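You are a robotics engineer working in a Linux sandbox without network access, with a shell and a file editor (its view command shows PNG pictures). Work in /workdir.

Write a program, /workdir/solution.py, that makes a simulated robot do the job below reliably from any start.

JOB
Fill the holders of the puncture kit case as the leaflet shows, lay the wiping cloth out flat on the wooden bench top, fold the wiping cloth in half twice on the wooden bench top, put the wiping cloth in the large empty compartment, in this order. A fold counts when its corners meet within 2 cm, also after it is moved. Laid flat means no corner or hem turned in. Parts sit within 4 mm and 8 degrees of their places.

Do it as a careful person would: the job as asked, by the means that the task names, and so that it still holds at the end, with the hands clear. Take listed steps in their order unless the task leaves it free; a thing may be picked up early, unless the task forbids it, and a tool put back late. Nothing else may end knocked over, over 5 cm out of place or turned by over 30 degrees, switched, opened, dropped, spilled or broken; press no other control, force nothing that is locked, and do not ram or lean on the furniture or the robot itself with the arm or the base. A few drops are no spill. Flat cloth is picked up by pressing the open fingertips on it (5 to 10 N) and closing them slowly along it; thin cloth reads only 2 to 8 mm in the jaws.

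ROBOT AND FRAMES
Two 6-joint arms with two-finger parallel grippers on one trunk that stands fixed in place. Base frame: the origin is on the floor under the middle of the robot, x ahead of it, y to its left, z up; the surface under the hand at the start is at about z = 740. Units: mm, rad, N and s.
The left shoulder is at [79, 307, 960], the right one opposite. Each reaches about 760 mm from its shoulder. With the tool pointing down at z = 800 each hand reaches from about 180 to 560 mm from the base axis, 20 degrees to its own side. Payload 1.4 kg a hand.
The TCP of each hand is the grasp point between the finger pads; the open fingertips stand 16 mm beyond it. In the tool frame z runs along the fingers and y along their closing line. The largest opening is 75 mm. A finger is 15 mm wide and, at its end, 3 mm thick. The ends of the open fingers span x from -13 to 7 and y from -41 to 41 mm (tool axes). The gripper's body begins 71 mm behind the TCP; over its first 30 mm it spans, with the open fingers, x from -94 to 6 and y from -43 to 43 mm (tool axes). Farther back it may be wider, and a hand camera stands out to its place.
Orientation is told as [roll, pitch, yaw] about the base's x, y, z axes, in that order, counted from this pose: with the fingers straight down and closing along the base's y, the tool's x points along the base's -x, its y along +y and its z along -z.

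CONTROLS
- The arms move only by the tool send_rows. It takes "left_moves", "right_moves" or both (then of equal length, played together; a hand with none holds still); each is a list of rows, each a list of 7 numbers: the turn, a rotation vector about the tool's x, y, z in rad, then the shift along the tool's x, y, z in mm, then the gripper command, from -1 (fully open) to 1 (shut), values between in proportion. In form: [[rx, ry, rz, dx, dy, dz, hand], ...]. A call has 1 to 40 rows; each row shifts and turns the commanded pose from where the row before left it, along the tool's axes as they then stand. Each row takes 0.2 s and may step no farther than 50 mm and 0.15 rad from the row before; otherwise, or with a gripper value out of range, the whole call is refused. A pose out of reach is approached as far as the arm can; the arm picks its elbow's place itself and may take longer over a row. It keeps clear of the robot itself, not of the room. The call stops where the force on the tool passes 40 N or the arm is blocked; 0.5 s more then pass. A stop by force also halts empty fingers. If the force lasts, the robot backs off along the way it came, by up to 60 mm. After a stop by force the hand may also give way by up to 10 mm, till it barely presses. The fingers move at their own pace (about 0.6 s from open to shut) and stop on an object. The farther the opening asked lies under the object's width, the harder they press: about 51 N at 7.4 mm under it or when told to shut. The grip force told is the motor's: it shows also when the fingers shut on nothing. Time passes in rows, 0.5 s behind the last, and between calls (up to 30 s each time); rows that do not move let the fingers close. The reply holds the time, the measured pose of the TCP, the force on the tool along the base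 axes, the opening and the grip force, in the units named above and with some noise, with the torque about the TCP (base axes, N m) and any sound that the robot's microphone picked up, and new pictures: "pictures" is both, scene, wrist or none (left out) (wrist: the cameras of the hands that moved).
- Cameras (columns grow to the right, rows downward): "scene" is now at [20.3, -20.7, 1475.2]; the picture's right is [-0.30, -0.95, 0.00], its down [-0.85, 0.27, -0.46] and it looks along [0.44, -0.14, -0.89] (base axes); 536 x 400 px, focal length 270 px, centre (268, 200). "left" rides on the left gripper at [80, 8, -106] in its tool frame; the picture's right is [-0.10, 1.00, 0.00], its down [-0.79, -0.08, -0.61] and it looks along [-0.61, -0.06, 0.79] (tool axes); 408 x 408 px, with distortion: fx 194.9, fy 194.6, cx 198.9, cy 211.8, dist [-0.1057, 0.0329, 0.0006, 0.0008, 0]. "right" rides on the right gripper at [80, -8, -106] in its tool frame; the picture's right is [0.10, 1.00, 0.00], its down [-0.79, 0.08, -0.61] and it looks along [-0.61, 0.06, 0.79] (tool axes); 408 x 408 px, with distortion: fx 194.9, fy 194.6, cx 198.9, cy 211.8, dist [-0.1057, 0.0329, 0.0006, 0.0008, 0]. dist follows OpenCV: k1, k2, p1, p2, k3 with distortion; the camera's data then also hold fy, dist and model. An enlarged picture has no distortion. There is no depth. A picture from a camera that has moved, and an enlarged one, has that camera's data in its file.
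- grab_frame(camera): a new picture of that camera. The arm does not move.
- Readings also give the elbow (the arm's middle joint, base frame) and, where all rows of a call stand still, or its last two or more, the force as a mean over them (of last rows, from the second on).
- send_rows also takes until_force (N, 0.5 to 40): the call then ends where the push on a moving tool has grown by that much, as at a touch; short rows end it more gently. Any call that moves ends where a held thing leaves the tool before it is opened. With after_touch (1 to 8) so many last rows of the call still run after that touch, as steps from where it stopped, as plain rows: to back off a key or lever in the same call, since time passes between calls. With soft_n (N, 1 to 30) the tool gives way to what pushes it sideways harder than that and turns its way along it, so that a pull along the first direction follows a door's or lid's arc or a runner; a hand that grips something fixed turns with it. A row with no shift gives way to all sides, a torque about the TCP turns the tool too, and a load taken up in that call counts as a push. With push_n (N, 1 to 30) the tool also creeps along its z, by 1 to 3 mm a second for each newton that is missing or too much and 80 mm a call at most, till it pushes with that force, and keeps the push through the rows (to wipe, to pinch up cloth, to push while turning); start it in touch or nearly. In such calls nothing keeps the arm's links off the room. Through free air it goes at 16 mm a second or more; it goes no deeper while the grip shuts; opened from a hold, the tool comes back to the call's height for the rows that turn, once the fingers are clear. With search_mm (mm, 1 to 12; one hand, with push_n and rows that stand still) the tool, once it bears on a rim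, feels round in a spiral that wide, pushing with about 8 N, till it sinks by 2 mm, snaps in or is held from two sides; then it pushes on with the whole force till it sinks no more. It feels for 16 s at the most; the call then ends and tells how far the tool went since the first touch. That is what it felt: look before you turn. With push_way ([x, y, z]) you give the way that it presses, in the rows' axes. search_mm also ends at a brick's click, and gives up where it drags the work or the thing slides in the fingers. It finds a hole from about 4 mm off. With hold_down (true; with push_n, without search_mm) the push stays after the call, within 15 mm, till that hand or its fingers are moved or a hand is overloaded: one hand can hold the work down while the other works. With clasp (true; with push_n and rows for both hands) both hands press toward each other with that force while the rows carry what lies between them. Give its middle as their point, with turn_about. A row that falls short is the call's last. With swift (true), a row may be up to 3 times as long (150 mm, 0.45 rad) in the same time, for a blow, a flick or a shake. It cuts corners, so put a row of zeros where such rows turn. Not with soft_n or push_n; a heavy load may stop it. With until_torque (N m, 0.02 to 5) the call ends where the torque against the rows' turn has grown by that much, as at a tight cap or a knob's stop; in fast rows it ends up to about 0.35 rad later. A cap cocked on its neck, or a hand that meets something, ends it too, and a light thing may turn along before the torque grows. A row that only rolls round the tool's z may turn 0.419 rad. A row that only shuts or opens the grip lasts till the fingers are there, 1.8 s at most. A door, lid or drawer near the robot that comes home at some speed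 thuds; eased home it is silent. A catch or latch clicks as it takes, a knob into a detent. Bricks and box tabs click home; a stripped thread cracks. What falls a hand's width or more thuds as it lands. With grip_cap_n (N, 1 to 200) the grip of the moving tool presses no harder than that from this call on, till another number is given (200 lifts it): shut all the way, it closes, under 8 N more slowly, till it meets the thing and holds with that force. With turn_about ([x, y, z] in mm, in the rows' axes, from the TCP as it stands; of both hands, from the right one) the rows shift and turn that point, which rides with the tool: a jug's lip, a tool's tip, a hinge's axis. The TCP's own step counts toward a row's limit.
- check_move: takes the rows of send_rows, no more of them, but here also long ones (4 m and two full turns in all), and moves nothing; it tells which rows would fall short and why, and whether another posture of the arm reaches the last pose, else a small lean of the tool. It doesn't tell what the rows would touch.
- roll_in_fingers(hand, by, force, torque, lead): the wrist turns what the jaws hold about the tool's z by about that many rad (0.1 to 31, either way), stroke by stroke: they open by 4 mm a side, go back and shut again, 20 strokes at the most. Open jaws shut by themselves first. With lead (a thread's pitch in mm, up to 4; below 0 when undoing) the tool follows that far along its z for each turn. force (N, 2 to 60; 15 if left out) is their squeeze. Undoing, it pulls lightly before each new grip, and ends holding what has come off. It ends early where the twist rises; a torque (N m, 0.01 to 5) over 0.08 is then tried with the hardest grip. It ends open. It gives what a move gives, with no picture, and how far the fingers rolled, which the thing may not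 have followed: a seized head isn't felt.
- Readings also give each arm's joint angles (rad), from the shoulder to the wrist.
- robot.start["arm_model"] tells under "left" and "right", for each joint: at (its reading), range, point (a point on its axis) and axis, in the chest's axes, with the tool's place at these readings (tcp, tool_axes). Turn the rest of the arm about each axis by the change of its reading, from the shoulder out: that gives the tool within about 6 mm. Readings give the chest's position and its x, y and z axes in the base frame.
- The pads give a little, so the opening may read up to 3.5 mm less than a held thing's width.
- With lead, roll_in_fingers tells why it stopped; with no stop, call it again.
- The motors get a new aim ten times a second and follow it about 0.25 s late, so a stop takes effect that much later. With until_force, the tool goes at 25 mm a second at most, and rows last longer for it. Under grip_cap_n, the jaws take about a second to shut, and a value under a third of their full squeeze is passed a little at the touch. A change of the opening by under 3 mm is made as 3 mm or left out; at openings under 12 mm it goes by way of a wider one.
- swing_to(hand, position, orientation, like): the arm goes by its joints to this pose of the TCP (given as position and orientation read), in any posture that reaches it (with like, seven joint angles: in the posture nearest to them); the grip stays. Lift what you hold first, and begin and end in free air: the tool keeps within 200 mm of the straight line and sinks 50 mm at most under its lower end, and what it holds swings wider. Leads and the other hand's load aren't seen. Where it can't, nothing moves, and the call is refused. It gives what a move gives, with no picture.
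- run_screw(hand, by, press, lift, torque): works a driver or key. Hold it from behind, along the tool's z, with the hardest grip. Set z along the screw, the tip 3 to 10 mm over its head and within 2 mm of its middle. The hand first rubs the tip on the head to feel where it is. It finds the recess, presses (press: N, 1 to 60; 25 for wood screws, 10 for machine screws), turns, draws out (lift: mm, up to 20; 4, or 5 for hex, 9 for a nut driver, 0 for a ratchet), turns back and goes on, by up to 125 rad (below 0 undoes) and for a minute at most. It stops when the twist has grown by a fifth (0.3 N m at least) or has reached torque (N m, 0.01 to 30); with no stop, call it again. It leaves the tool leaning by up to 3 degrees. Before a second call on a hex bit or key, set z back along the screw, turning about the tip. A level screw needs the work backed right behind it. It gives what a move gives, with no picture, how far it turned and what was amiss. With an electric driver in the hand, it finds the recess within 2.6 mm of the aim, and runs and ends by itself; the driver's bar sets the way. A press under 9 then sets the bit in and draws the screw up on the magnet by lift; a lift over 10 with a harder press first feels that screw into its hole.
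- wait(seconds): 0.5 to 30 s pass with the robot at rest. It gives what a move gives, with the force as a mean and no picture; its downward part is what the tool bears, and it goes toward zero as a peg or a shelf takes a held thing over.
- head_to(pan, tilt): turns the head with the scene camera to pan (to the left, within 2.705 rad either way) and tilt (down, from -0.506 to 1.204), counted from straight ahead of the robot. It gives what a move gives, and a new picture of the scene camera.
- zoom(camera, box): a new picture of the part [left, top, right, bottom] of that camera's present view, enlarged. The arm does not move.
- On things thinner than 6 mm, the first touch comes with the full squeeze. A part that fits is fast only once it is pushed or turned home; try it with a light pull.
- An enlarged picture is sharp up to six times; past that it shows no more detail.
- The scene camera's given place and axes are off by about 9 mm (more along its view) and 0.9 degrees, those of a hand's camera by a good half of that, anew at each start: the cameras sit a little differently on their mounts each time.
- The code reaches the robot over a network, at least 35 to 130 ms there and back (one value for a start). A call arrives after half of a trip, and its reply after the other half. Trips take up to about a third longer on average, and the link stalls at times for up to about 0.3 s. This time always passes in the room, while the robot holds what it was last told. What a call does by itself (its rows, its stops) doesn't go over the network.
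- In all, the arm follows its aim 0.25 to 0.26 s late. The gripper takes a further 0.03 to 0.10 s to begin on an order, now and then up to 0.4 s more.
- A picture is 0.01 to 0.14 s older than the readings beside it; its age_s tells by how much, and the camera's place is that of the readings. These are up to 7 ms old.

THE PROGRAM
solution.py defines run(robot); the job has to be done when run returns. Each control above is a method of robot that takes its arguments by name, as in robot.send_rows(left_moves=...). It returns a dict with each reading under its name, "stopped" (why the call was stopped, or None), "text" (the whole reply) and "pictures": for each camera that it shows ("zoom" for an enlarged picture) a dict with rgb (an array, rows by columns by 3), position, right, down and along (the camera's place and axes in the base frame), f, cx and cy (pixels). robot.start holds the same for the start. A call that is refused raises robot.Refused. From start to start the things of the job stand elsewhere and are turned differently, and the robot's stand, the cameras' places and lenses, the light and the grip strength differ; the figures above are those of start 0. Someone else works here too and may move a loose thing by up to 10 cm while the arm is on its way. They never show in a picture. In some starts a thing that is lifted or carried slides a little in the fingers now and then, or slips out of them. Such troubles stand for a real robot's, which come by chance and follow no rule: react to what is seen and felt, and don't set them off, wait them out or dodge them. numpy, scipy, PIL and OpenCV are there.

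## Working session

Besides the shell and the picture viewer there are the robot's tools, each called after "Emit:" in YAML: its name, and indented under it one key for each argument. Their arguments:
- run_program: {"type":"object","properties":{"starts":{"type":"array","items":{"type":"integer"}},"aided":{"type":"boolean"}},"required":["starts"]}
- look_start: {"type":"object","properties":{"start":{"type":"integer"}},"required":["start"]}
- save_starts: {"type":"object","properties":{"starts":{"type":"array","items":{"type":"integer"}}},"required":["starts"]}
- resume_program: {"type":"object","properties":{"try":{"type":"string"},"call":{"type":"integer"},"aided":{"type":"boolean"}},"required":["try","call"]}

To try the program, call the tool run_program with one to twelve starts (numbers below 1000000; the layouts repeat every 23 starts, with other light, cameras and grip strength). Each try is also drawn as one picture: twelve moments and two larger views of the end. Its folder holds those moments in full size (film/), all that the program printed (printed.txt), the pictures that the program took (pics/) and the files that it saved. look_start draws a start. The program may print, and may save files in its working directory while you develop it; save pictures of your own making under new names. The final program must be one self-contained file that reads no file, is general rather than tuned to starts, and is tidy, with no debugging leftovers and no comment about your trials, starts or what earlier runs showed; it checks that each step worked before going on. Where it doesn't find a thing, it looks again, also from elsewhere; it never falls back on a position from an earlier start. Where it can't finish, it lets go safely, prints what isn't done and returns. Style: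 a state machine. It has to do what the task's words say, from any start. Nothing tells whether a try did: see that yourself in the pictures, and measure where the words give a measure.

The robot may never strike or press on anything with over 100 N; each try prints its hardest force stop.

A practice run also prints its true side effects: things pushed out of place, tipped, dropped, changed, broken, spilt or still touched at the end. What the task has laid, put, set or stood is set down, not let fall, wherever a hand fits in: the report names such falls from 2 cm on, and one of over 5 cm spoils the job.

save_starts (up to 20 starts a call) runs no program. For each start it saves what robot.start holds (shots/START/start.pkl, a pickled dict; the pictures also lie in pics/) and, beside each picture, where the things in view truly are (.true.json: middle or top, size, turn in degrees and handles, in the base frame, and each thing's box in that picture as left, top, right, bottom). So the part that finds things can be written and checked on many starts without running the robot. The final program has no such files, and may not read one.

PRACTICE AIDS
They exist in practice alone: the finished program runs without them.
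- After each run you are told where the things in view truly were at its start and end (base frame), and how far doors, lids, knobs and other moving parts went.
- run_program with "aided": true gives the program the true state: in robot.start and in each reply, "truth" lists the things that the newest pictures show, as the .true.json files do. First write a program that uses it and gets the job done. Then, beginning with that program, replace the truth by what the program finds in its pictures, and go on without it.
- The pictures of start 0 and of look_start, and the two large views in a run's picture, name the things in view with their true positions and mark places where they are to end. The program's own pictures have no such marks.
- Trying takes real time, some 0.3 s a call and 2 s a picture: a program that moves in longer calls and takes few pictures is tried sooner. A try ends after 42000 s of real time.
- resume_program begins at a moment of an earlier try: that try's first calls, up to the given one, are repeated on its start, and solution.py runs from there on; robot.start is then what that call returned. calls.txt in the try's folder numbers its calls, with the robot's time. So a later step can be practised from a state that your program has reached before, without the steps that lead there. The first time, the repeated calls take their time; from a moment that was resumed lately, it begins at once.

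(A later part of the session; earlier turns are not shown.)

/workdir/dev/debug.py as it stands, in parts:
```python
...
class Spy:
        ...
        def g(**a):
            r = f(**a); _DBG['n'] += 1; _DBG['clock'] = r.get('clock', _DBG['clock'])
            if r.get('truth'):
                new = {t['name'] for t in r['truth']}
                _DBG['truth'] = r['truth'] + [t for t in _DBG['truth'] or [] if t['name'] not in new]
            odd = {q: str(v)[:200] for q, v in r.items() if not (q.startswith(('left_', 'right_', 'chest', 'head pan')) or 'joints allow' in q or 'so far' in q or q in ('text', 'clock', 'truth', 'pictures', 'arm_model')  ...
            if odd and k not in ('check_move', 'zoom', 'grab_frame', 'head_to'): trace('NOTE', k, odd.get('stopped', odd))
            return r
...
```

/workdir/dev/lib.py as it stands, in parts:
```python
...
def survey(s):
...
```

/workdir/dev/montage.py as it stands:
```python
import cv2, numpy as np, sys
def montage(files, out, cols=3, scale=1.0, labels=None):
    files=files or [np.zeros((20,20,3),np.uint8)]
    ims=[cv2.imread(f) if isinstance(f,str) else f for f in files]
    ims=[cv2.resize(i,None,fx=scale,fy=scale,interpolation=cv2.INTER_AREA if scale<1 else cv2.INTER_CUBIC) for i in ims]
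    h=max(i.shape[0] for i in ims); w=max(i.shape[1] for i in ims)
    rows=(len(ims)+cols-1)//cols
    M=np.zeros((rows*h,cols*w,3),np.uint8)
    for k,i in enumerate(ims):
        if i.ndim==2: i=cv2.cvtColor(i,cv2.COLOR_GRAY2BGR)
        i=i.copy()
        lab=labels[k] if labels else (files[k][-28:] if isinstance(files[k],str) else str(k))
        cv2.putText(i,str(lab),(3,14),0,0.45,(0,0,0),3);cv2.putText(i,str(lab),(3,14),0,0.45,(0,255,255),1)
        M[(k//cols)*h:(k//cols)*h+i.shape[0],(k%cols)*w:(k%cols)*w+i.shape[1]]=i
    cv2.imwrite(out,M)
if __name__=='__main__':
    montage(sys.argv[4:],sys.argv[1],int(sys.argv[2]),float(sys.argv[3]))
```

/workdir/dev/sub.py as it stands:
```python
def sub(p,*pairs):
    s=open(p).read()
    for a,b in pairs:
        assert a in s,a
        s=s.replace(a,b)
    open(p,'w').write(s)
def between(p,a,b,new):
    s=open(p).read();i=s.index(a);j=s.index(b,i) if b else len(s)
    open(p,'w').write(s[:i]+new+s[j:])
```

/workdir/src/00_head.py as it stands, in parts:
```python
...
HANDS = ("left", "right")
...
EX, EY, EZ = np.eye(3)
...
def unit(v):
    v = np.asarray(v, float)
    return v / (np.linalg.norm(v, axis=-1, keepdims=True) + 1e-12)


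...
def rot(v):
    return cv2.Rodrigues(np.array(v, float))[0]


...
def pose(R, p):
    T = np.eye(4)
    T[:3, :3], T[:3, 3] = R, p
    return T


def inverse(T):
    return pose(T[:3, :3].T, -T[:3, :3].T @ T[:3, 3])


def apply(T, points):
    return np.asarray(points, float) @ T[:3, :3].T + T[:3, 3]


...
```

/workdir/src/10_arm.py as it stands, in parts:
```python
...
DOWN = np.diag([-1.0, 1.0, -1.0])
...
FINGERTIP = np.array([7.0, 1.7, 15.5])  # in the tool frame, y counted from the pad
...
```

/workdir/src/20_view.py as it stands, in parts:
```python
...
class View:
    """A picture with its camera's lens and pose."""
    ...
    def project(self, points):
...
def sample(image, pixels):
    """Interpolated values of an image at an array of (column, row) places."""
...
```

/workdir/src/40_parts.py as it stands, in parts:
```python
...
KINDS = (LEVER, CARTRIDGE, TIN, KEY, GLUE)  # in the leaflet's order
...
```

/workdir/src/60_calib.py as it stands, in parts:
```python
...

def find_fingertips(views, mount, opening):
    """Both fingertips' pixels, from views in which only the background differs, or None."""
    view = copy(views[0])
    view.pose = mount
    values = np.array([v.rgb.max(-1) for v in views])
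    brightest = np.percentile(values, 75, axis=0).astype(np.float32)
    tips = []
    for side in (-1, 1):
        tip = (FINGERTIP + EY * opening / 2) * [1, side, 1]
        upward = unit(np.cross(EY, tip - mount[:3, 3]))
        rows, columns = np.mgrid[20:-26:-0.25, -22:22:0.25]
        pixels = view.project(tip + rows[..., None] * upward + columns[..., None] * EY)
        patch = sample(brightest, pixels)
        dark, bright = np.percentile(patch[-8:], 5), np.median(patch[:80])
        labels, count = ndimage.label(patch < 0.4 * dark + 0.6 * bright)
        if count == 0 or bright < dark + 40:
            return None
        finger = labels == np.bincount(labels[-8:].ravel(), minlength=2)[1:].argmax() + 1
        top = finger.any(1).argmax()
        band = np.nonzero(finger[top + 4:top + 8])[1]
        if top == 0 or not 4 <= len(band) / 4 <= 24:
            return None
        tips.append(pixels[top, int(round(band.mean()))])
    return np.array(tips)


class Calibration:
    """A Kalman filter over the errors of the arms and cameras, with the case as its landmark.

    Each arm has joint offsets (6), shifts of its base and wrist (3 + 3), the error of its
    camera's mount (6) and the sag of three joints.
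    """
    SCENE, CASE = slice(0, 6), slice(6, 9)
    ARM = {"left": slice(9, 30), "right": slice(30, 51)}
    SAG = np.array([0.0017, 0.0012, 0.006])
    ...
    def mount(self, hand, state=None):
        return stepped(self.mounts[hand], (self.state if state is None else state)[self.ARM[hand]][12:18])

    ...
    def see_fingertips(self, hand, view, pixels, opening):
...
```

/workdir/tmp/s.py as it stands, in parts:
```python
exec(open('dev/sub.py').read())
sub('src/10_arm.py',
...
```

```bash
cd /workdir && cat dev/lib.py && cat dev/debug.py && cat dev/build.sh && ls runs/033_start1/pics | head -40 && cat src/20_view.py | sed -n 1,110p
```

```text
import glob,sys,pickle,json
sys.path.insert(0,'/workdir/dev')
from montage import montage
for _f in sorted(glob.glob('/workdir/src/*.py'))+['/workdir/dev/debug.py']: exec(compile(open(_f).read(),_f,'exec'))
def loadview(f):
    rgb,P,fo,ce,*rest=pickle.load(open(f,'rb'))
    v=View(dict(rgb=rgb,f=fo[0],fy=fo[1],cx=ce[0]+.5,cy=ce[1]+.5,right=P[:3,0],down=P[:3,1],along=P[:3,2],position=P[:3,3]))
    return v,rest
def truths(s):
    T={}
    for f in sorted(glob.glob(f'/workdir/shots/{s}/pics/*.true.json')):
        d=json.load(open(f)); d=d if isinstance(d,list) else d.get('things',d)
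        for t in d: T[(t['name'],tuple(t.get('centre',[0])))]=t
    return list(T.values())
def bgr(a): return np.ascontiguousarray(np.clip(a,0,255).astype(np.uint8)[...,::-1])
def survey(s):
    d=glob.glob(f'/workdir/runs/02[12]_start{s}')[0];S={}
    def ld(f):
        v,(e,c)=loadview(f);v.clear=c.astype(np.float32);return v,e
    S['scene'],(tr,S['off'],S['case'])=ld(glob.glob(d+'/*_scene.pkl')[0]);S['truth']=tr
    for k in ('heap','board'): S[k]=ld(glob.glob(d+f'/*_{k}.pkl')[0])[0]
    S['parts']=[ld(f) for f in sorted(glob.glob(d+'/*_part.pkl'))]
    S['get']=lambda n:[t for t in tr if t['name']==n]
    return S

import pickle, time, json
np.set_printoptions(precision=2, suppress=True, linewidth=200, legacy='1.25')
_T0 = time.time()
_DBG = {'n': 0, 'clock': 0, 'truth': None, 'pics': 0}
def trace(*a, level=1):
    print(('  ~' if level == 2 else '') + '[%d %.0fs]' % (_DBG['n'], _DBG['clock']), *[round(float(x), 2) if isinstance(x, (float, np.floating)) else x for x in a])
def dump(name, obj):
    pickle.dump(obj, open('%04d_%s.pkl' % (_DBG['n'], name), 'wb'))
def snap(name, rgb):
    cv2.imwrite('%04d_%s.jpg' % (_DBG['n'], name), np.ascontiguousarray(np.clip(rgb, 0, 255).astype(np.uint8)[..., ::-1]))
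def thing(n):
    return [t for t in _DBG['truth'] or [] if t['name'] == n]
def true_cloth(tag=''):
    c = thing('wiping cloth')
    if c:
        trace('TRUE cloth', tag, np.array(c[0]['own_corners']).astype(int).tolist(), c[0]['lies_open'], c[0]['top_z'], {k: v for k, v in c[0].items() if k not in ('name', 'centre', 'corners', 'own_corners', 'lies_open', 'top_z')} or '')
        return np.array(c[0]['own_corners'])
class Spy:
    def __init__(s, robot):
        s._r = robot; s.start = robot.start; s.Refused = robot.Refused; _DBG['truth'] = robot.start.get('truth')
    def __getattr__(s, k):
        f = getattr(s._r, k)
        def g(**a):
            r = f(**a); _DBG['n'] += 1; _DBG['clock'] = r.get('clock', _DBG['clock'])
            if r.get('truth'):
                new = {t['name'] for t in r['truth']}
                _DBG['truth'] = r['truth'] + [t for t in _DBG['truth'] or [] if t['name'] not in new]
            odd = {q: str(v)[:200] for q, v in r.items() if not (q.startswith(('left_', 'right_', 'chest', 'head pan')) or 'joints allow' in q or 'so far' in q or q in ('text', 'clock', 'truth', 'pictures', 'arm_model') or v is None)}
            if odd and k not in ('check_move', 'zoom', 'grab_frame', 'head_to'): trace('NOTE', k, odd.get('stopped', odd))
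            return r
        return g
V={}
def _tc():
    c=thing('wiping cloth')
    return apply(_DBG.get('off',np.eye(4)),c[0]['own_corners']) if c else None
def true_near(p):
    k=_tc()
    return '' if k is None else (k-p)[np.linalg.norm(k-p,axis=1).argmin()].astype(int)
def trace_cloth(m):
    k=_tc();c=thing('wiping cloth')
    trace('CLOTH',m.area//1000,'u',round(m.unevenness,1),'' if k is None else '%.2f top %d '%(c[0]['lies_open'],c[0]['top_z']-740)+('|'.join('%d %d %d'%tuple(p) for p in k-[0,0,740]) if m.area>66000 or V.get('fold') else ''))
    snap('top',m.rgb[::-1,::-1][110:-110,110:-110])
    v=m.view;dump('v',(v.rgb.astype(np.uint8),v.pose,v.focal,v.centre,c,_DBG.get('off')))
def trace_map(m,p):
    im=m.rgb.copy();q=(p-m.grid[0,0]).astype(int);cv2.circle(im,(int(q[1]),int(q[0])),3,(0,255,0),1);snap('map',im[::-1,::-1])
def trace_hand(rig,h):
    if V.get('pics'): snap('hand',rig.zoom(h,[120,140,280,300]).rgb)
def trace_hang(rig):
    if _tc() is None: return
    rig.robot.grab_frame(camera='right')
    trace('HELD',[(h,rig.width(h),true_near(apply(rig.at(h),TIPS)).tolist()) for h in HANDS if rig.jaws[h]==0])
def trace_fit(tag,v,kind,T):
    dump(tag,(v.rgb.astype(np.uint8),v.pose,v.focal,v.centre,v.clear>0,kind.name,T))
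def trace_case(v,T):
    dump('case',(v.rgb.astype(np.uint8),v.pose,v.focal,v.centre,v.clear>0,T))
def true_part(kind,k):
    c=thing('puncture kit case')
    if not c: return ''
    C=pose(rot(EZ*np.radians(c[0]['yaw']+90)),[*c[0]['centre'][:2],740])
    return min([(np.round(apply(inverse(C),t['centre'])-kind.seats[k][:3,3],0).astype(int).tolist(),t['tilt'],int(t['yaw']-c[0]['yaw'])) for t in thing(kind.name)],key=lambda a:np.linalg.norm(a[0]),default='')
def trace_seat(f,tag,case,target):
    if not V.get('seat'): return
    rig,h=f.rig,f.grasp.hand;k,n=f.holder;T=rig.at(h)@f.grasp.hold;keep=f.part.pose;f.part.pose=T
    v=rig.zoom_on(apply(T,k.corners),45,h);C=f._see_case(v,case);f.part.pose=keep
    s=k.seats[n][:3,3];trace('PH',k.name[-3:],tag,'read',np.round(apply(inverse(case),T[:3,3])-s,1),'cam',np.round(apply(inverse(C),T[:3,3])-s,1),'true',true_part(k,n)[:2])
#!/bin/bash
# usage: build.sh [experiment.py]  (debug build)
cd /workdir; cat src/*.py dev/debug.py $@ > solution.py; python3 -m py_compile solution.py
000_left.json
000_left.png
000_right.json
000_right.png
000_scene.json
000_scene.png
001_scene.json
001_scene.png
002_left.json
002_left.png
003_right.json
003_right.png
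006_scene.json
006_scene.png
007_scene.json
007_scene.png
008_zoom.json
008_zoom.png
009_zoom.json
009_zoom.png
011_left.json
011_left.png
014_left.json
014_left.png
016_left.json
016_left.png
018_left.json
018_left.png
021_left.json
021_left.png
023_left.json
023_left.png
025_left.json
025_left.png

# ----------------------------------------------------------------------------- pictures

class View:
    """A picture with its camera's lens and pose."""

    def __init__(self, picture):
        self.rgb = np.asarray(picture["rgb"], np.float32)
        self.focal = np.array([picture["f"], picture.get("fy", picture["f"])])
        self.centre = np.array([picture["cx"], picture["cy"]]) - 0.5
        self.dist = np.asarray(picture.get("dist", np.zeros(5)), float)
        u, _, vt = np.linalg.svd(np.c_[picture["right"], picture["down"], picture["along"]])
        self.told = pose(u @ vt, picture["position"])
        self.pose = self.told
        self.size = np.array(self.rgb.shape[1::-1])
        self.clear = np.ones(self.rgb.shape[:2], np.float32)
        self.smooth = cv2.GaussianBlur(self.rgb, (0, 0), 0.8)

    def project(self, points):
        local = (points - self.pose[:3, 3]) @ self.pose[:3, :3]
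        xy = np.clip(local[..., :2] / np.maximum(local[..., 2:], 1.0), -8, 8)
        if self.dist.any():
            k1, k2, p1, p2 = self.dist[:4]
            r2 = (xy ** 2).sum(-1, keepdims=True)
            skew = 2 * (xy @ [p2, p1])[..., None]
            xy = xy * (1 + k1 * r2 + k2 * r2 ** 2 + skew) + r2 * [p2, p1]
        return xy * self.focal + self.centre

    def on_level(self, pixels, z):
        """The points at height z that these pixels show."""
        xy = (np.asarray(pixels, float) - self.centre) / self.focal
        if self.dist.any():
            xy = cv2.undistortPoints(xy.reshape(-1, 1, 2), np.eye(3), self.dist).reshape(xy.shape)
        rays = xy @ self.pose[:3, :2].T + self.pose[:3, 2]
        return self.pose[:3, 3] + rays * (z - self.pose[2, 3]) / np.minimum(rays[..., 2:], -0.02)

    def scale_at(self, point):
        """Pixels per mm."""
        return self.focal[0] / max((point - self.pose[:3, 3]) @ self.pose[:3, 2], 50.0)

    def shows(self, pixels, margin=3):
        inside = ((pixels > margin) & (pixels < self.size - 1 - margin)).all(-1)
        return inside & (sample(self.clear, pixels) > 0.99)

    def faces(self, points):
        return (points - self.pose[:3, 3]) @ self.pose[:3, 2] > 30

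    def cover(self, solids, margin=0):
        """A mask of where convex solids appear."""
        mask = np.zeros(self.rgb.shape[:2], np.uint8)
        for solid in solids:
            hull = cv2.convexHull(np.round(self.project(solid)).astype(np.int32))
            cv2.fillConvexPoly(mask, hull, 1)
            if margin:
                cv2.polylines(mask, [hull], True, 1, 2 * margin + 1)
        return mask > 0

    def hide(self, solids, margin=3):
        self.clear[self.cover(solids, margin)] = 0

    @cached_property
    def blueness(self):
        return (self.smooth[..., 2] - self.smooth[..., 0]) / (self.smooth.sum(-1) + 45)

    @cached_property
    def light(self):
        return cv2.GaussianBlur(((self.rgb[..., 1:] / 255) ** 2.2).mean(-1), (0, 0), 0.8)

    @cached_property
    def shades(self):
        """Each pixel's cell in a 16 x 16 x 16 table of colours."""
        redness, warmth = np.arcsinh(4 * np.array(hues(self.smooth)))
        cells = np.stack([6 + 4 * redness, 6 + 4 * warmth, np.sqrt(self.smooth.max(-1))], -1)
        return np.clip(cells, 0, 15).astype(int) @ [256, 16, 1]

    @cached_property
    def colours(self):
        """Masks of the parts' colours, judged against the wood in the picture."""
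        red, green, blue = np.moveaxis(self.smooth, -1, 0)
        redness, warmth = hues(self.smooth)
        value, depth = self.smooth.max(-1), redness + warmth
        yellowness, orangeness = (2 * green - red - blue) / (green + 150), (red - blue) / (red + 150)
        wood = is_wood(self.smooth) & (self.clear > 0) & (value > 50)

        def of_wood(image, percent, usual):
            return np.percentile(image[wood], percent) if wood.mean() > 0.15 else usual

        yellow = (warmth > 0.9) | (yellowness > of_wood(yellowness, 80, 0.07) + 0.055)
        orange = (depth > 1.5) | (orangeness > of_wood(orangeness, 80, 0.2) + 0.07)
        black = (value < 0.6 * of_wood(value, 50, 130)) & (np.abs(depth + 0.08) < 0.35) & (redness > -0.25)
        pale = np.abs(depth + 0.08) < 0.08 + 0.45 * of_wood(depth, 30, 0.5)
        return {"yellow": yellow & (redness < 0.32 * warmth) & (redness > -0.2) & (warmth > 0.2),
                "orange": orange & (redness > 0.32 * warmth) & (redness < 1.25 * warmth) & (value > 50),
                "green": (redness < -0.2) & (warmth > 0.1),
                "red": (redness > 0.3) & (redness > 0.15 + 1.2 * warmth) & (value > 25),
                "grey": black | pale,
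                "pale": pale,
                "ground": (warmth > 0.1) & (redness < 0.1 + warmth) & (depth < 1.6) | (self.blueness > 0.1)}


def sample(image, pixels):
    """Interpolated values of an image at an array of (column, row) places."""
    grid = np.asarray(pixels, np.float32)
    if grid.size == 0:
        return np.zeros(grid.shape[:-1] + image.shape[2:], np.float32)
    values = cv2.remap(image, grid if grid.ndim == 3 else grid.reshape(-1, 1, 2), None,
                       cv2.INTER_LINEAR, borderMode=cv2.BORDER_REPLICATE)
    return values.reshape(grid.shape[:-1] + image.shape[2:])
```

```bash
cd /workdir && cat runs/033_start1/pics/011_left.json; echo; grep -n "mount\|sight" runs/033_start1/printed.txt | head -12 | cut -c1-200; cat > tmp/c1.py <<'E'
exec(open('/workdir/dev/lib.py').read())
def pic(f):
    d=json.load(open(f[:-4]+'.json'));d['rgb']=cv2.imread(f)[...,::-1]
    return d
d='runs/033_start1'
fs=sorted(glob.glob(d+'/pics/*_left.png'))[2:]
st=pickle.load(open('shots/1/start.pkl','rb'))
R=Rotation.from_euler("xyz", st["left_orientation"]).as_matrix();T=pose(R@DOWN,st['left_position'])
v0=View(st['pictures']['left']);mount=inverse(T)@v0.told
views=[]
for f in fs:
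    p=dict(st['pictures']['left']);p['rgb']=cv2.imread(f)[...,::-1];views.append(View(p))
tips=find_fingertips(views,mount,75.)
print(tips)
v=copy(views[0]);v.pose=mount
print(v.project((FINGERTIP + EY * 75 / 2) * [[1, -1, 1], [1, 1, 1]]))
values = np.array([v.rgb.max(-1) for v in views])
b=np.percentile(values,75,axis=0)
im=np.hstack([b,values.min(0),values.std(0)*3]).astype(np.uint8)[150:330]
cv2.imwrite('tmp/m.png',im)
if tips is not None:
    c=Calibration({'left':mount,'right':mount});print(c.see_fingertips('left',views[0],tips,75.),c.surprise,c.state[21:27])
E
python3 tmp/c1.py
```

```text
{"position": [322.8, 46.8, 1030.0], "right": [0.7696, 0.6384, 0.0167], "down": [0.4357, -0.5439, 0.7171], "along": [0.4668, -0.5446, -0.6967], "f": 194.9, "cx": 198.9, "cy": 211.8, "fy": 194.6, "dist": [-0.1057, 0.0329, 0.0006, 0.0008, 0], "model": "radial", "age_s": 0.017}
4:[9 5s] sight scene 1.0 0.79 [-0.2   0.02  0.02  0.03 -1.69  0.66]
6:[11 9s] sight left 0.99 3.21 [  0.63   1.55   1.79   5.49 -12.16   8.25]
8:[13 11s] sight left 0.99 8.78 [-0.78 -0.45 -0.34  9.32  1.08  3.07]
10:[15 13s] sight left 0.99 4.34 [-0.55 -0.51  0.17 -0.75 -2.25  0.3 ]
12:[17 16s] sight left 0.94 3.1 [ 0.18 -0.05  0.19  2.29  0.08  3.01]
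14:[19 18s] sight left 0.99 0.96 [-0.21  0.22 -0.07 -0.82 -0.37 -0.65]
16:[21 20s] sight left 1.0 1.31 [-0.16 -0.08 -0.18 -1.45 -0.72 -0.24]
18:[23 22s] sight left 1.0 2.36 [-0.06 -0.07 -0.06  2.18 -1.14 -0.13]
19:[23 22s] mount before [-0.   -0.01 -0.01  2.54  3.99  9.12]
None
[[146.6  193.13]
 [253.07 183.98]]
```

View /workdir/tmp/m.png

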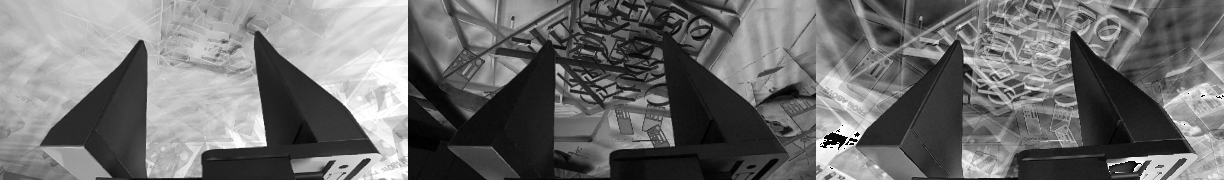

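```bash
cd /workdir && cat > tmp/ed.py <<'E'
exec(open('dev/sub.py').read())
s=open('src/60_calib.py').read()
a=s.index('def find_fingertips');b=s.index('class Calibration')
s=s[:a]+'''def find_fingertips(views, mount, opening):
    """Both fingertips' pixels, from views in which only the background differs, or None."""
    view = copy(views[0])
    view.pose = mount
    blends = np.percentile([v.rgb.max(-1) for v in views], (50, 62, 75, 87, 100), axis=0).astype(np.float32)
    rows, columns = np.mgrid[20:-26:-0.25, -22:22:0.25]
    tips = []
    for tip in (FINGERTIP + EY * opening / 2) * [[1, -1, 1], [1, 1, 1]]:
        upward = unit(np.cross(EY, tip - mount[:3, 3]))
        pixels = view.project(tip + rows[..., None] * upward + columns[..., None] * EY)
        ends = [pixels[end] for end in (dark_peak(sample(blend, pixels)) for blend in blends) if end]
        if not ends:
            return None
        tips.append(np.median(ends, 0))
    return np.array(tips)


def dark_peak(patch):
    """The row and column of the end of a dark spike that rises from a patch's lower edge, or None."""
    dark, bright = np.percentile(patch[-8:], 5), np.median(patch[:80])
    labels, count = ndimage.label(patch < 0.4 * dark + 0.6 * bright)
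    if count == 0 or bright < dark + 30:
        return None
    spike = labels == np.bincount(labels[-8:].ravel(), minlength=2)[1:].argmax() + 1
    top = spike.any(1).argmax()
    band = np.nonzero(spike[top + 4:top + 8])[1]
    return (top, int(round(band.mean()))) if top > 0 and 4 <= len(band) / 4 <= 24 else None


'''+s[b:]
open('src/60_calib.py','w').write(s)
E
python3 tmp/ed.py; cat > tmp/c1.py <<'E'
exec(open('/workdir/dev/lib.py').read())
import re
for d in sorted(glob.glob('runs/03[0-3]_start*')):
  s=int(re.findall(r'start(\d+)',d)[0])
  st=pickle.load(open(f'shots/{s}/start.pkl','rb'))
  for h in HANDS:
    fs=sorted(glob.glob(d+f'/pics/*_{h}.png'))[2:9]
    if len(fs)<7: continue
    R=Rotation.from_euler("xyz", st[h+"_orientation"]).as_matrix();T=pose(R@DOWN,st[h+'_position'])
    v0=View(st['pictures'][h]);mount=inverse(T)@v0.told
    views=[]
    for f in fs:
        p=dict(st['pictures'][h]);p['rgb']=cv2.imread(f)[...,::-1];views.append(View(p))
    view=copy(views[0]);view.pose=mount
    blends = np.percentile([v.rgb.max(-1) for v in views], (50, 62, 75, 87, 100), axis=0).astype(np.float32)
    rows, columns = np.mgrid[20:-26:-0.25, -22:22:0.25];o=[]
    for tip in (FINGERTIP + EY * 75 / 2) * [[1, -1, 1], [1, 1, 1]]:
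        upward = unit(np.cross(EY, tip - mount[:3, 3]))
        pixels = view.project(tip + rows[..., None] * upward + columns[..., None] * EY)
        e=[dark_peak(sample(b,pixels)) for b in blends];g=np.array([x for x in e if x])
        o.append((len(g),np.ptp(g,axis=0).tolist(),None if not e[2] else (np.median(g,0)-e[2]).tolist()))
    print(d[5:],h[0],o)
E
python3 tmp/c1.py | awk '!s[$2 $3 $4 $5 $6 $7 $8 $9]++' | head -40
```

```text
030_start0 l [(5, [17, 19], [0.0, 0.0]), (5, [2, 0], [-1.0, 0.0])]
030_start0 r [(5, [48, 59], [0.0, 0.0]), (5, [1, 0], [0.0, 0.0])]
030_start12 l [(5, [1, 1], [0.0, 0.0]), (5, [4, 0], [0.0, 0.0])]
030_start12 r [(5, [1, 1], [0.0, 0.0]), (5, [2, 2], [0.0, 0.0])]
030_start16 l [(5, [0, 0], [0.0, 0.0]), (5, [0, 1], [0.0, 0.0])]
030_start16 r [(5, [1, 0], [0.0, 0.0]), (5, [1, 1], [-1.0, -1.0])]
030_start18 l [(5, [1, 1], [0.0, 0.0]), (5, [3, 1], [0.0, 0.0])]
030_start18 r [(5, [1, 1], [0.0, 0.0]), (5, [1, 0], [1.0, 0.0])]
030_start21 l [(5, [2, 2], [0.0, 0.0]), (5, [18, 10], [0.0, 0.0])]
030_start9 l [(5, [1, 0], [0.0, 0.0]), (5, [1, 0], [0.0, 0.0])]
030_start9 r [(5, [0, 0], [0.0, 0.0]), (5, [0, 2], [0.0, 0.0])]
031_start0 l [(5, [13, 15], [0.0, 1.0]), (5, [1, 0], [0.0, 0.0])]
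031_start0 r [(5, [53, 58], [0.0, 0.0]), (5, [12, 7], [0.0, 0.0])]
031_start12 l [(5, [0, 1], [0.0, 0.0]), (4, [1, 0], [0.0, 0.0])]
031_start12 r [(5, [2, 1], [0.0, 0.0]), (5, [2, 2], [0.0, 0.0])]
033_start1 l [(5, [0, 0], [0.0, 0.0]), (2, [0, 1], None)]
033_start10 l [(5, [1, 0], [0.0, 0.0]), (5, [23, 4], [0.0, 0.0])]
033_start10 r [(5, [2, 1], [0.0, 0.0]), (5, [10, 16], [0.0, 0.0])]
033_start16 l [(5, [0, 1], [0.0, 0.0]), (5, [1, 1], [0.0, 1.0])]
033_start2 l [(5, [0, 1], [0.0, 0.0]), (5, [2, 2], [0.0, 0.0])]
033_start2 r [(5, [23, 7], [0.0, 0.0]), (5, [9, 5], [0.0, 1.0])]
033_start20 l [(5, [0, 1], [0.0, 1.0]), (5, [1, 0], [0.0, 0.0])]
033_start20 r [(5, [0, 1], [0.0, 0.0]), (4, [0, 1], [0.0, 0.5])]
033_start21 l [(5, [1, 0], [1.0, 0.0]), (5, [18, 13], [0.0, 0.0])]
033_start6 l [(5, [1, 2], [0.0, 0.0]), (5, [4, 1], [0.0, 0.0])]
```

```bash
cd /workdir && sed -i 's/(50, 62, 75, 87, 100), axis=0).astype/(62, 75, 87, 94, 100), axis=0).astype/' src/60_calib.py && cat > tmp/c2.py <<'E'
exec(open('/workdir/dev/lib.py').read())
for s in range(23):
    S=survey(23+s);g=S['get'];c=g('puncture kit case')[0];C=pose(rot(EZ*np.radians(c['yaw']+90)),[*c['centre'][:2],740])
    cl=np.array(g('wiping cloth')[0]['own_corners']);b=g('puncture parts board')[0]
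    h=apply(C,[k.seats[i][:3,3] for k in KINDS for i in range(len(k.seats))])
    lf=[t for t in S['truth'] if 'leaflet' in t['name']]
    print(s,'case',np.int_(C[:2,3]),int(c['yaw']+90),'holders x',int(h[:,0].min()),int(h[:,0].max()),'board',np.int_(b['centre'][:2]),int(b['yaw']),'cloth x',int(cl[:,0].min()),int(cl[:,0].max()),'y',int(cl[:,1].min()),int(cl[:,1].max()),'leaf',lf and np.int_(lf[0]['centre'][:2]))
E
python3 tmp/c2.py
```

```text
0 case [ 422 -237] 10 holders x 255 368 board [319  31] -99 cloth x 523 686 y 1 186 leaf []
1 case [ 389 -122] 208 holders x 415 557 board [270 175] -90 cloth x 530 678 y 184 355 leaf []
2 case [339 -52] -1 holders x 179 273 board [270 175] -90 cloth x 462 626 y 244 387 leaf []
3 case [405  43] -9 holders x 238 350 board [345 326] -95 cloth x 472 639 y 297 484 leaf []
4 case [402  99] 1 holders x 242 336 board [315 322] -91 cloth x 452 635 y 383 545 leaf []
5 case [ 438 -147] 3 holders x 276 375 board [310 129] -94 cloth x 514 673 y 170 338 leaf []
6 case [ 453 -196] -15 holders x 282 406 board [378  69] -89 cloth x 627 758 y 53 258 leaf []
7 case [450 -86] -4 holders x 287 388 board [310 171] -90 cloth x 503 671 y 186 364 leaf []
8 case [418 -48] 11 holders x 251 366 board [296 222] -89 cloth x 528 681 y 265 439 leaf []
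9 case [ 404 -262] 15 holders x 235 357 board [320  25] -90 cloth x 556 726 y 24 221 leaf []
10 case [ 348 -202] 169 holders x 399 516 board [264  80] -96 cloth x 474 648 y 104 297 leaf []
11 case [453 -28] -9 holders x 286 398 board [326 226] -93 cloth x 518 666 y 282 416 leaf []
12 case [ 449 -153] 17 holders x 279 405 board [320 125] -90 cloth x 527 674 y 148 328 leaf []
13 case [ 459 -105] 11 holders x 292 407 board [384 162] -80 cloth x 617 775 y 151 343 leaf []
14 case [ 474 -106] 11 holders x 307 422 board [399 179] -94 cloth x 565 715 y 144 292 leaf []
15 case [ 509 -108] -15 holders x 338 462 board [384 166] -92 cloth x 597 761 y 145 317 leaf []
16 case [447 -62] 7 holders x 282 389 board [343 222] -87 cloth x 513 674 y 229 422 leaf []
17 case [ 409 -114] -2 holders x 248 345 board [291 117] -91 cloth x 525 677 y 130 321 leaf []
18 case [ 446 -235] 186 holders x 504 609 board [341  18] -90 cloth x 499 681 y 65 236 leaf []
19 case [ 405 -140] -12 holders x 236 354 board [339 117] -89 cloth x 521 656 y 88 282 leaf []
20 case [ 338 -192] 13 holders x 170 288 board [260  74] -88 cloth x 395 587 y 119 283 leaf []
21 case [ 356 -215] 3 holders x 194 293 board [251  80] -95 cloth x 488 639 y 156 276 leaf []
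22 case [432  53] -5 holders x 268 371 board [314 318] -91 cloth x 527 672 y 317 515 leaf []
```

```bash
cd /workdir && cat src/50_cloth.py src/85_clothhands.py src/87_clothwork.py dev/e6.py; cat dev/c.sh dev/embed.py; cat tmp/v.py
```

```text
# ----------------------------------------------------------------------------- the cloth

CLOTH_SIDE = 276.0


def cloth_mask(rgb, seen, pitch, least=0.19):
    """The red cloth with its white stripes and its sheen, in a top view."""
    redness, warmth = hues(rgb)
    red = morph((redness > least + 0.8 * np.maximum(warmth, 0.1)) & seen, cv2.MORPH_OPEN, 1)
    if not red.any():
        return red
    red &= rgb[..., 0] > 0.3 * np.median(rgb[red, 0])
    sheen = (redness > 0.08 + 1.1 * np.abs(warmth)) & (rgb[..., 0] > 0.8 * np.median(rgb[red, 0]))
    red |= sheen & seen & morph(red, cv2.MORPH_DILATE, 16 / pitch)
    return ndimage.binary_fill_holes(morph(red, cv2.MORPH_CLOSE, 9 / pitch))


def spot_cloth(view):
    """The points of the bench that the cloth covers in a wide view, or None."""
    pitch = 4.0
    grid = level_grid((500, -100), 720, pitch, BENCH_Z)
    pixels = view.project(grid)
    seen = view.shows(pixels) & (np.abs(grid[..., 0] - 500) < 400)
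    mask = morph(cloth_mask(sample(view.rgb, pixels), seen, pitch, 0.09), cv2.MORPH_CLOSE, 16 / pitch)
    mask = largest(morph(mask, cv2.MORPH_OPEN, 24 / pitch))
    return grid[mask] if mask.sum() * pitch ** 2 > 6000 else None


class Hem:
    """The stretch of the cloth's outline from one corner to another, anticlockwise."""

    def __init__(self, cloth, first, last):
        count = len(cloth.outline)
        self.points = cloth.outline[(first + np.arange((last - first) % count + 1)) % count]
        self.ends = self.points[[0, -1]]
        self.middle = self.ends.mean(0)
        self.length = np.linalg.norm(self.ends[1] - self.ends[0])
        self.along = unit(self.ends[1] - self.ends[0])
        self.outward = np.cross(self.along, EZ)
        self.sag = np.abs((self.points - self.middle) @ self.outward).max()
        self.turns = cloth.turns[[first, last]]

    @property
    def flaws(self):
        """About zero for a whole, straight hem between sharp corners."""
        return (abs(self.length - CLOTH_SIDE + 4) / 30 + self.sag / 20
                + np.maximum(1.35 - self.turns, 0).sum() * 1.5)

    def end_for(self, hand):
        return self.ends[(self.ends[:, 1] * SIDE[hand]).argmax()]


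class ClothMap:
    """The cloth as seen from above, on a grid of millimetres."""

    def __init__(self, view, centre, half=300, z=BENCH_Z + 2):
        self.view = view
        self.grid = level_grid(np.round(centre[:2]), half, 1.0, z)
        pixels = view.project(self.grid)
        self.seen = view.shows(pixels)
        self.rgb = sample(view.smooth, pixels)
        self.red = cloth_mask(self.rgb, self.seen, 1.0)
        self.mask = largest(self.red)
        self.points = self.grid[self.mask]
        self.area = len(self.points)

    @cached_property
    def outline(self):
        """Points a millimetre apart, anticlockwise."""
        cells = cv2.findContours(self.mask.astype(np.uint8), cv2.RETR_EXTERNAL, cv2.CHAIN_APPROX_NONE)[0][0][:, 0]
        ring = ndimage.gaussian_filter1d(self.grid[cells[:, 1], cells[:, 0]], 1.5, axis=0, mode="wrap")
        run = np.r_[0, np.cumsum(np.linalg.norm(np.diff(ring, axis=0), axis=1))]
        return np.stack([np.interp(np.arange(run[-1]), run, ring[:, k]) for k in range(3)], 1)

    @cached_property
    def turns(self):
        ahead = np.roll(self.outline, -22, axis=0) - self.outline
        return wrap(heading(ahead.T) - heading(np.roll(ahead, 22, axis=0).T))

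    @cached_property
    def corners(self):
        """Places along the outline where it turns sharply."""
        highest = ndimage.maximum_filter1d(self.turns, 51, mode="wrap")
        return np.nonzero((self.turns == highest) & (self.turns > 0.5))[0]

    @cached_property
    def depth(self):
        """How far each cell lies inside the outline; negative outside."""
        return ndimage.distance_transform_edt(self.mask) - ndimage.distance_transform_edt(~self.mask)

    def depth_at(self, points):
        return sample(self.depth.astype(np.float32), (points - self.grid[0, 0])[..., 1::-1])

    def hold_near(self, point, outward, depth):
        """The nearest place for a fingertip that has so much cloth ahead of it and some on all sides."""
        near = self.points[np.linalg.norm(self.points - point, axis=1) < depth + 50]
        lack = np.maximum(16 - self.depth_at(near), 0) + np.maximum(-self.depth_at(near + outward * depth), 0)
        return near[(np.linalg.norm(near - point, axis=1) + 5 * lack).argmin()]

    def hems(self):
        return [Hem(self, first, last) for first in self.corners for last in self.corners if first != last]

    @cached_property
    def sides(self):
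        """The four sides of a roughly rectangular outline."""
        yaw = np.radians(cv2.minAreaRect(self.outline[:, :2].astype(np.float32))[2])
        tips = [(self.outline @ (rot(EZ * (yaw + np.pi * (0.25 + k / 2))) @ EX)).argmax() for k in range(5)]
        return [Hem(self, first, last) for first, last in zip(tips, tips[1:])]

    def side_facing(self, direction):
        return max(self.sides, key=lambda side: side.outward @ direction)

    @property
    def unevenness(self):
        """Under one where the cloth lies flat with no corner or hem turned in."""
        return max((1 - self.area / CLOTH_SIDE ** 2) / 0.045,
                   *((CLOTH_SIDE - side.length) / 18 for side in self.sides),
                   *(side.sag / 9 for side in self.sides),
                   *((1.5 - side.turns[0]) / 0.42 for side in self.sides))

    def shift_in(self, view, point, ahead=None):
        """How far the outline near a point appears shifted in another view; None if it is not there."""
        local = ClothMap(view, point, 70)
        edge = (local.red ^ morph(local.red, cv2.MORPH_ERODE, 1)) & ndimage.binary_erosion(local.seen, iterations=6)
        edge = local.grid[edge & (np.linalg.norm(local.grid - point, axis=-1) < 55)]
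        if ahead is not None:
            edge = edge[(edge - point) @ ahead > -25]
        if len(edge) < 20:
            return None
        shifts = level_grid((0, 0), 22, 1.0, 0.0).reshape(-1, 3)
        misses = np.minimum(np.abs(self.depth_at(edge[None, ::2] - shifts[:, None]) - 1), 4.0).mean(1)
        best = (misses + 0.03 * np.linalg.norm(shifts, axis=1)).argmin()
        trace("shift_in", shifts[best], misses[best], len(edge))
        return shifts[best] if misses[best] < 2.6 else None


class ClothHands:
    """Pinches hems, carries them and lays them down."""
    DEPTH, PRESS = 32.0, 8.5

    def __init__(self, rig):
        self.rig = rig
        self.yaw, self.tilt = {}, {}

    def holds(self, hand):
        return hand in self.yaw and 0.6 < self.rig.width(hand) < 15

    def posture(self, hand, points, outward, freedom=0.0):
        """The cost, yaw and tilt of the best pinch about across a hem that also reaches these points."""
        options = [(np.inf, 0.0, 0.0)]
        for off in np.unique(np.linspace(-freedom, freedom, 9)):
            for yaw in wrap(heading(outward) + off + np.array([-0.5, 0.5]) * np.pi):
                inward = -SIDE[hand] * np.sin(yaw)
                for tilt in np.arange(0.16 * max(inward, 0), 0.73, 0.06):
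                    if all(self.rig.margin(hand, tips_pose(at_height(p, BENCH_Z + z), yaw, tilt), 12) > 0.08
                           for p in points for z in (30, 0)):
                        twist = abs(wrap(yaw - bearing(hand, points[0])))
                        options.append((abs(off) + 3 * tilt ** 2 + tilt + 0.1 * twist + max(-inward, 0), yaw, tilt))
                        break
        return min(options)

    def holding(self, hand, point):
        """The fingertips at a point, leaning no more than the arm needs from how they pinched."""
        yaw, tilt = self.yaw[hand], self.tilt[hand]
        away = np.sign(wrap(bearing(hand, point) - yaw))
        most = 0.75 + max(point[2] - BENCH_Z, 0) / 200
        leans = [(more, sway) for more in np.arange(0, min(most, 1.2) - tilt, 0.1) for sway in np.arange(-0.2, 1.2, 0.1)]
        for more, sway in sorted(leans, key=lambda lean: lean[0] ** 2 + 1.5 * lean[1] ** 2):
            T = tips_pose(point, yaw, tilt + more, sway * away)
            if reach_margin(hand, T) > 0 and self.rig.margin(hand, T, 20) > 0.08:
                return T
        raise Setback(f"the {hand} hand cannot take the cloth there")

    def pinch(self, hand, cloth, near, outward, freedom=0.0, depth=DEPTH, layers=1, then=()):
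        """Set one finger on the cloth, and sweep the hem up against it with the other.

        Gives the place of the cloth that is held.
        """
        rig = self.rig
        cost, yaw, tilt = self.posture(hand, [cloth.hold_near(near, outward, depth), *then], outward, freedom)
        if np.isinf(cost):
            raise Setback(f"the {hand} hand cannot reach the cloth")
        across = level(yaw + np.pi / 2)
        across *= np.sign(across @ outward)
        for deeper in (0, 4, 8):
            held = cloth.hold_near(near, across, depth + deeper)
            rig.jaws[hand] = opening = depth + deeper + 10
            shut = tips_pose(at_height(held, BENCH_Z + 1), yaw, tilt)
            rig.travel(hand, shifted(shut, across * opening / 2 + EZ * 28), BENCH_Z + (30 if deeper else 75), rest=1)
            shift = cloth.shift_in(rig.look(hand), near)
            if shift is None:
                raise Setback("the cloth is not where it was seen")
            shut = shifted(shut, shift * (freedom < 0.5))
            opened = shifted(shut, across * opening / 2)
            rig.go({hand: [shifted(opened, EZ * 3), pressing(hand, opened, self.PRESS)]}, 70, loaded=True)
            rig.work_jaws(hand, 0.0, pressing(hand, shut, self.PRESS))
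            trace("pinch", hand, yaw, tilt, rig.width(hand), rig.at(hand)[:3, 3] - shut[:3, 3], rig.force(hand))
            rig.move({hand: [shifted(shut, EZ * 12)]}, 70)
            if rig.width(hand) > 0.6 * layers:
                self.yaw[hand], self.tilt[hand] = yaw, tilt
                return held
        raise Setback(f"the {hand} hand did not get hold of the cloth")

    def carry(self, points, speed=100.0):
        """Take the held places along equally long lists of points."""
        paths = {hand: [self.holding(hand, p) for p in path] for hand, path in points.items()}
        self.rig.go(paths, speed, loaded=len(points) > 1)
        if not all(self.holds(hand) for hand in points):
            raise Setback("the cloth slipped from the fingers")

    def let_go(self, hand, point, outward, opening=56.0, stroke=0.0):
        """Set the held hem down at a point, open toward its edge and rise straight."""
        rig = self.rig
        T = self.holding(hand, point)
        rig.go({hand: [T]}, 50, loaded=True)
        opened = shifted(T, unit(T[:3, 1] * [1, 1, 0]) * np.sign(T[:3, 1] @ outward) * 12
                         + EZ * abs(T[2, 1]) * opening / 2)
        rig.work_jaws(hand, opening, opened)
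        trace_hand(rig, hand)
        del self.yaw[hand]
        end = shifted(opened, outward * stroke)
        rig.move({hand: [end, rig.raised(hand, end, end[2, 3] + 45)]}, 80)


class ClothWork:
    """Spreads, folds and stows the cloth, on the free strip of bench beside the parts board."""
    NEAR_X = 258.0  # the nearest place at which both hands can hold a hem

    def __init__(self, rig, board):
        self.rig, self.hands, self.board = rig, ClothHands(rig), board
        self.y = min(0.0, apply(board, rectangle(BOARD_HALF))[:, 1].min() - CLOTH_SIDE / 2 - 35)
        self.pulls = self.lays = 0

    def point(self, x, aside, height):
        return np.array([x, self.y + aside, BENCH_Z + height])

    def look(self):
        self.rig.park(*HANDS)
        for pan, tilt in HEAD_POSES:
            covered = spot_cloth(self.rig.turn_head(pan, tilt))
            if covered is not None:
                cloth = ClothMap(self.rig.zoom_on(covered[::5], 75), covered.mean(0))
                if cloth.area > 8000:
                    trace_cloth(cloth)
                    return cloth
        raise Setback("the cloth was not found")

    def off_board(self, points):
        """How far points are from the parts board."""
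        return (np.abs(apply(inverse(self.board), points))[..., :2] - BOARD_HALF).max(-1).min()

    # Spreading

    def spread(self):
        """One step toward a flat cloth; True once it is flat."""
        cloth = self.look()
        near = cloth.side_facing(-EX)
        if cloth.unevenness < 1 + 0.08 * max(self.lays - 1, 0) and self._can_lift(near):
            return True
        hems = [hem for hem in cloth.hems() if hem.flaws < 3 and abs(hem.outward[0]) > 0.65 and self._can_lift(hem)]
        trace("hems", [(round(h.flaws, 1), round(h.outward[0], 1)) for h in hems])
        if hems:
            self.lays += 1
            self._lay(cloth, min(hems, key=lambda hem: hem.flaws + 0.15 * hem.outward[0]))
        else:
            self.pulls += 1
            self._pull(cloth)
        return False

    def _can_lift(self, hem):
        return self.off_board(hem.points) > 8 and all(
            np.isfinite(self.hands.posture(hand, [hem.end_for(hand) - hem.outward * 32], hem.outward, 0.3)[0])
            for hand in HANDS)

    def _pull(self, cloth):
        """Drag the cloth by one corner, so that a hem trails straight behind it."""
        way = level(-0.75 * np.pi)
        tip = cloth.outline[max(cloth.corners, key=lambda k: cloth.outline[k] @ way + 25 * min(cloth.turns[k], 1.4))]
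        outward = unit(tip - cloth.points[np.linalg.norm(cloth.points - tip, axis=1) < 45].mean(0))
        goal = self.point(385, -125, 0)
        hand = min(HANDS, key=lambda h: self.hands.posture(h, [tip - outward * 32], outward, 1.2)[0]
                   + max(np.linalg.norm((goal - ARM_BASE[h])[:2]) - 600, 0) / 40)
        held = self.hands.pinch(hand, cloth, tip, outward, 1.2)
        self.trail(hand, held)

    def trail(self, hand, start):
        """Lay the cloth down behind the one corner that a hand holds."""
        base = at_height(ARM_BASE[hand], BENCH_Z)
        goal = self.point(385, -125, 0)
        goal[1] = max(goal[1], base[1] - 520)
        path = [start + (goal - start) * 0.3 + EZ * 45, goal + [25, 90, 35], goal + EZ * 25]
        if np.linalg.norm(goal - start) < 200:
            path[:1] = [goal + [40, 100, 200], goal + [60, 270, 280], goal + [50, 200, 120]]
        self.hands.carry({hand: path})
        self.hands.let_go(hand, goal + EZ * 5, -EY)

    def _lay(self, cloth, hem):
        """Hang the cloth up by two corners and draw it out over the bench."""
        for hand in HANDS:
            self.hands.pinch(hand, cloth, hem.end_for(hand), hem.outward, 0.3)
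        sense = np.sign(hem.outward[0])
        for hand in HANDS:
            self.hands.yaw[hand] -= wrap(heading(hem.outward * sense))
        first = 410 - sense * 160

        def path(*stations):
            return {hand: [self.point(x, SIDE[hand] * half, z) for x, z, half in stations] for hand in HANDS}

        self.hands.carry(path((380, 110, 115), (380, 270, 122), (first, 275, 124)), 120)
        self.rig.robot.wait(seconds=1.0)
        trace_hang(self.rig)
        taut = ((10, 258), (65, 235), (155, 180), (215, 130), (280, 60), (308, 28))
        self.hands.carry(path(*((first + sense * x, z, 124) for x, z in taut)))
        for hand in HANDS:
            self.hands.let_go(hand, self.point(first + sense * 312, SIDE[hand] * 124, V.get("z0", 5)), EX * sense)

    # Folding

    def fold_once(self):
        """Bring the near hem over to the far one, drawing the cloth into easy reach on the way."""
        cloth = self.look()
        near, far = cloth.side_facing(-EX), cloth.side_facing(EX)
        ahead = unit(far.middle - near.middle)
        inward = {hand: -SIDE[hand] * far.along for hand in HANDS}
        held = {hand: self.hands.pinch(hand, cloth, near.end_for(hand), near.outward,
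                                       then=[far.end_for(hand) - ahead * 90 + inward[hand] * 16]) for hand in HANDS}
        self.hands.carry({hand: [held[hand] + ahead * d + EZ * z for d, z in ((-5, 60), (-8, 135), (35, 110), (75, 70))]
                          for hand in HANDS})
        ends = {}
        for hand in HANDS:
            corner = self._corner_ahead(hand, far.end_for(hand) - ahead * 80, ahead, -inward[hand])
            ends[hand] = corner + inward[hand] * 16 - ahead * V.get("short1", 26)
        self.hands.carry({hand: [ends[hand] - ahead * 25 + EZ * 40, ends[hand] + EZ * 18] for hand in HANDS}, 80)
        trace_hang(self.rig)
        for hand in HANDS:
            self.hands.let_go(hand, ends[hand] + EZ * V.get("z1", 5), ahead, stroke=V.get("stroke", 0))

    def _corner_ahead(self, hand, guess, ahead, aside):
        """The corner of the lying layer toward which a hand is carrying the other."""
        local = ClothMap(self.rig.look(hand), guess, 80)
        points = local.grid[local.red]
        if len(points) < 500:
            raise Setback("the cloth's far corner is not in sight")
        front = points[points @ ahead > (points @ ahead).max() - 22]
        corner = front[(front @ (ahead + aside)).argmax()]
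        trace("corner", hand, corner - guess, true_near(corner))
        trace_map(local, corner)
        return corner

    def fold_twice(self):
        """Bring the right end over to the left one."""
        cloth, hand = self.look(), "right"
        start, end = cloth.side_facing(-EY), cloth.side_facing(EY)
        crease = cloth.side_facing(-EX)
        ahead, aside = -crease.along, -crease.outward
        self.hands.pinch(hand, cloth, start.ends[0] + start.along * V.get("inset2", 78), -ahead, layers=2,
                         depth=V.get("depth2", 34), then=[end.middle - ahead * 35])
        held = at_height(apply(self.rig.at(hand), TIPS), BENCH_Z)
        self.hands.carry({hand: [held + ahead * d + EZ * z for d, z in ((25, 35), (60, 72), (105, 90), (155, 62))]})
        corner = self._corner_ahead(hand, end.ends[0], ahead, aside)
        goal = held + ahead * ((corner - held) @ ahead - V.get("short2", 34))
        self.hands.carry({hand: [goal - ahead * 20 + EZ * 38, goal + EZ * 22]}, 80)
        trace_hang(self.rig)
        self.hands.let_go(hand, goal + EZ * (V.get("z1", 5) + 5), ahead, stroke=V.get("stroke", 0))

    def stow(self):
        """Draw the folded cloth by its crease over the case's wall into the compartment."""
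        cloth, hand = self.look(), "right"
        crease = cloth.side_facing(-EY)
        case = self.rig.calibration.case()
        middle, into = apply(case, [COMPARTMENT_X, 0, CASE_FLOOR]), -case[:3, 1] * np.sign(case[1, 1])
        depth = V.get("depth3", 36)
        held = self.hands.pinch(hand, cloth, crease.middle, crease.outward, depth=depth, layers=4, then=[middle])
        goal = middle + into * (CLOTH_SIDE / 4 - depth + 5)
        self.hands.carry({hand: [held + crease.outward * 30 + EZ * 30]})
        self.hands.yaw[hand] += wrap(heading(into) - heading(crease.outward))
        self.hands.carry({hand: [middle - into * 190 + EZ * 60, middle - into * 70 + EZ * 70, goal + EZ * 25]}, 80)
        self.hands.let_go(hand, goal + EZ * 8, into)
def main(robot):
    st=saved(robot) if 'saved' in globals() else None
    x=X(robot,st);rig,b,cal=x.rig,x.b,x.cal
    V.update(VARIANT(robot));trace('V',V)
    if not st:
        rig.park(*HANDS);b.find_case()
        b.sight_case('scene',rig.zoom_on(apply(cal.case(),[-90,0,0]),110))
        for h in HANDS: b.calibrate(h);rig.park(h)
        t=thing('puncture kit case')[0]
        x.off=cal.case()@inverse(pose(rot(EZ*np.radians(t['yaw']+90)),[*t['centre'][:2],740]))
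    _DBG['off']=x.off;rig.look('scene');t=thing('puncture parts board')[0]
    w=ClothWork(rig,x.off@pose(rot(EZ*np.radians(t['yaw']+90)),t['centre']));x.yc=w.y
    if not st: b.slide_case([400,w.y-380-abs(cal.case()[1,0])*150])
    stage=V.get('stage',0)
    if stage<1:
      for k in range(V.get('tries',5)):
        x.save('s0')
        try:
            if w.spread(): break
        except Setback as e:
            trace('SETBACK',e)
            for h in HANDS:
                if w.hands.holds(h): w.hands.let_go(h,at_height(apply(rig.at(h),TIPS),746),-EX)
      else: return
    V['fold']=1
    if stage<2: x.save('s1');w.fold_once();rig.park(*HANDS)
    if stage<3: x.save('s2');w.fold_twice();rig.park(*HANDS)
    x.save('s3');w.stow();b.refind_case('right');v=rig.look('right');trace_cloth(ClothMap(v,apply(cal.case(),[95,0,0])))
#!/bin/bash
cd /workdir; for d in "$@"; do echo "== $d"; grep "${G:-CLOTH\|SETBACK\|CRASH\|NOTE\|] V}" $d/printed.txt | sed 's/^\[\([0-9]*\) [0-9]*s\]/\1/; s/CLOTH //' | uniq -f1 | cut -c1-${W:-150}; done
import sys,pickle,base64
S=[pickle.load(open(f,'rb')) for f in sys.argv[1:]]
print("import base64\n_STATES=pickle.loads(base64.b64decode(%r))"%base64.b64encode(pickle.dumps(S)))
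print("def saved(robot):\n    if robot.start['clock']<1: return None\n    return min(_STATES,key=lambda s:abs(s['clock']-robot.start['clock']))")
V['seat']=1
```

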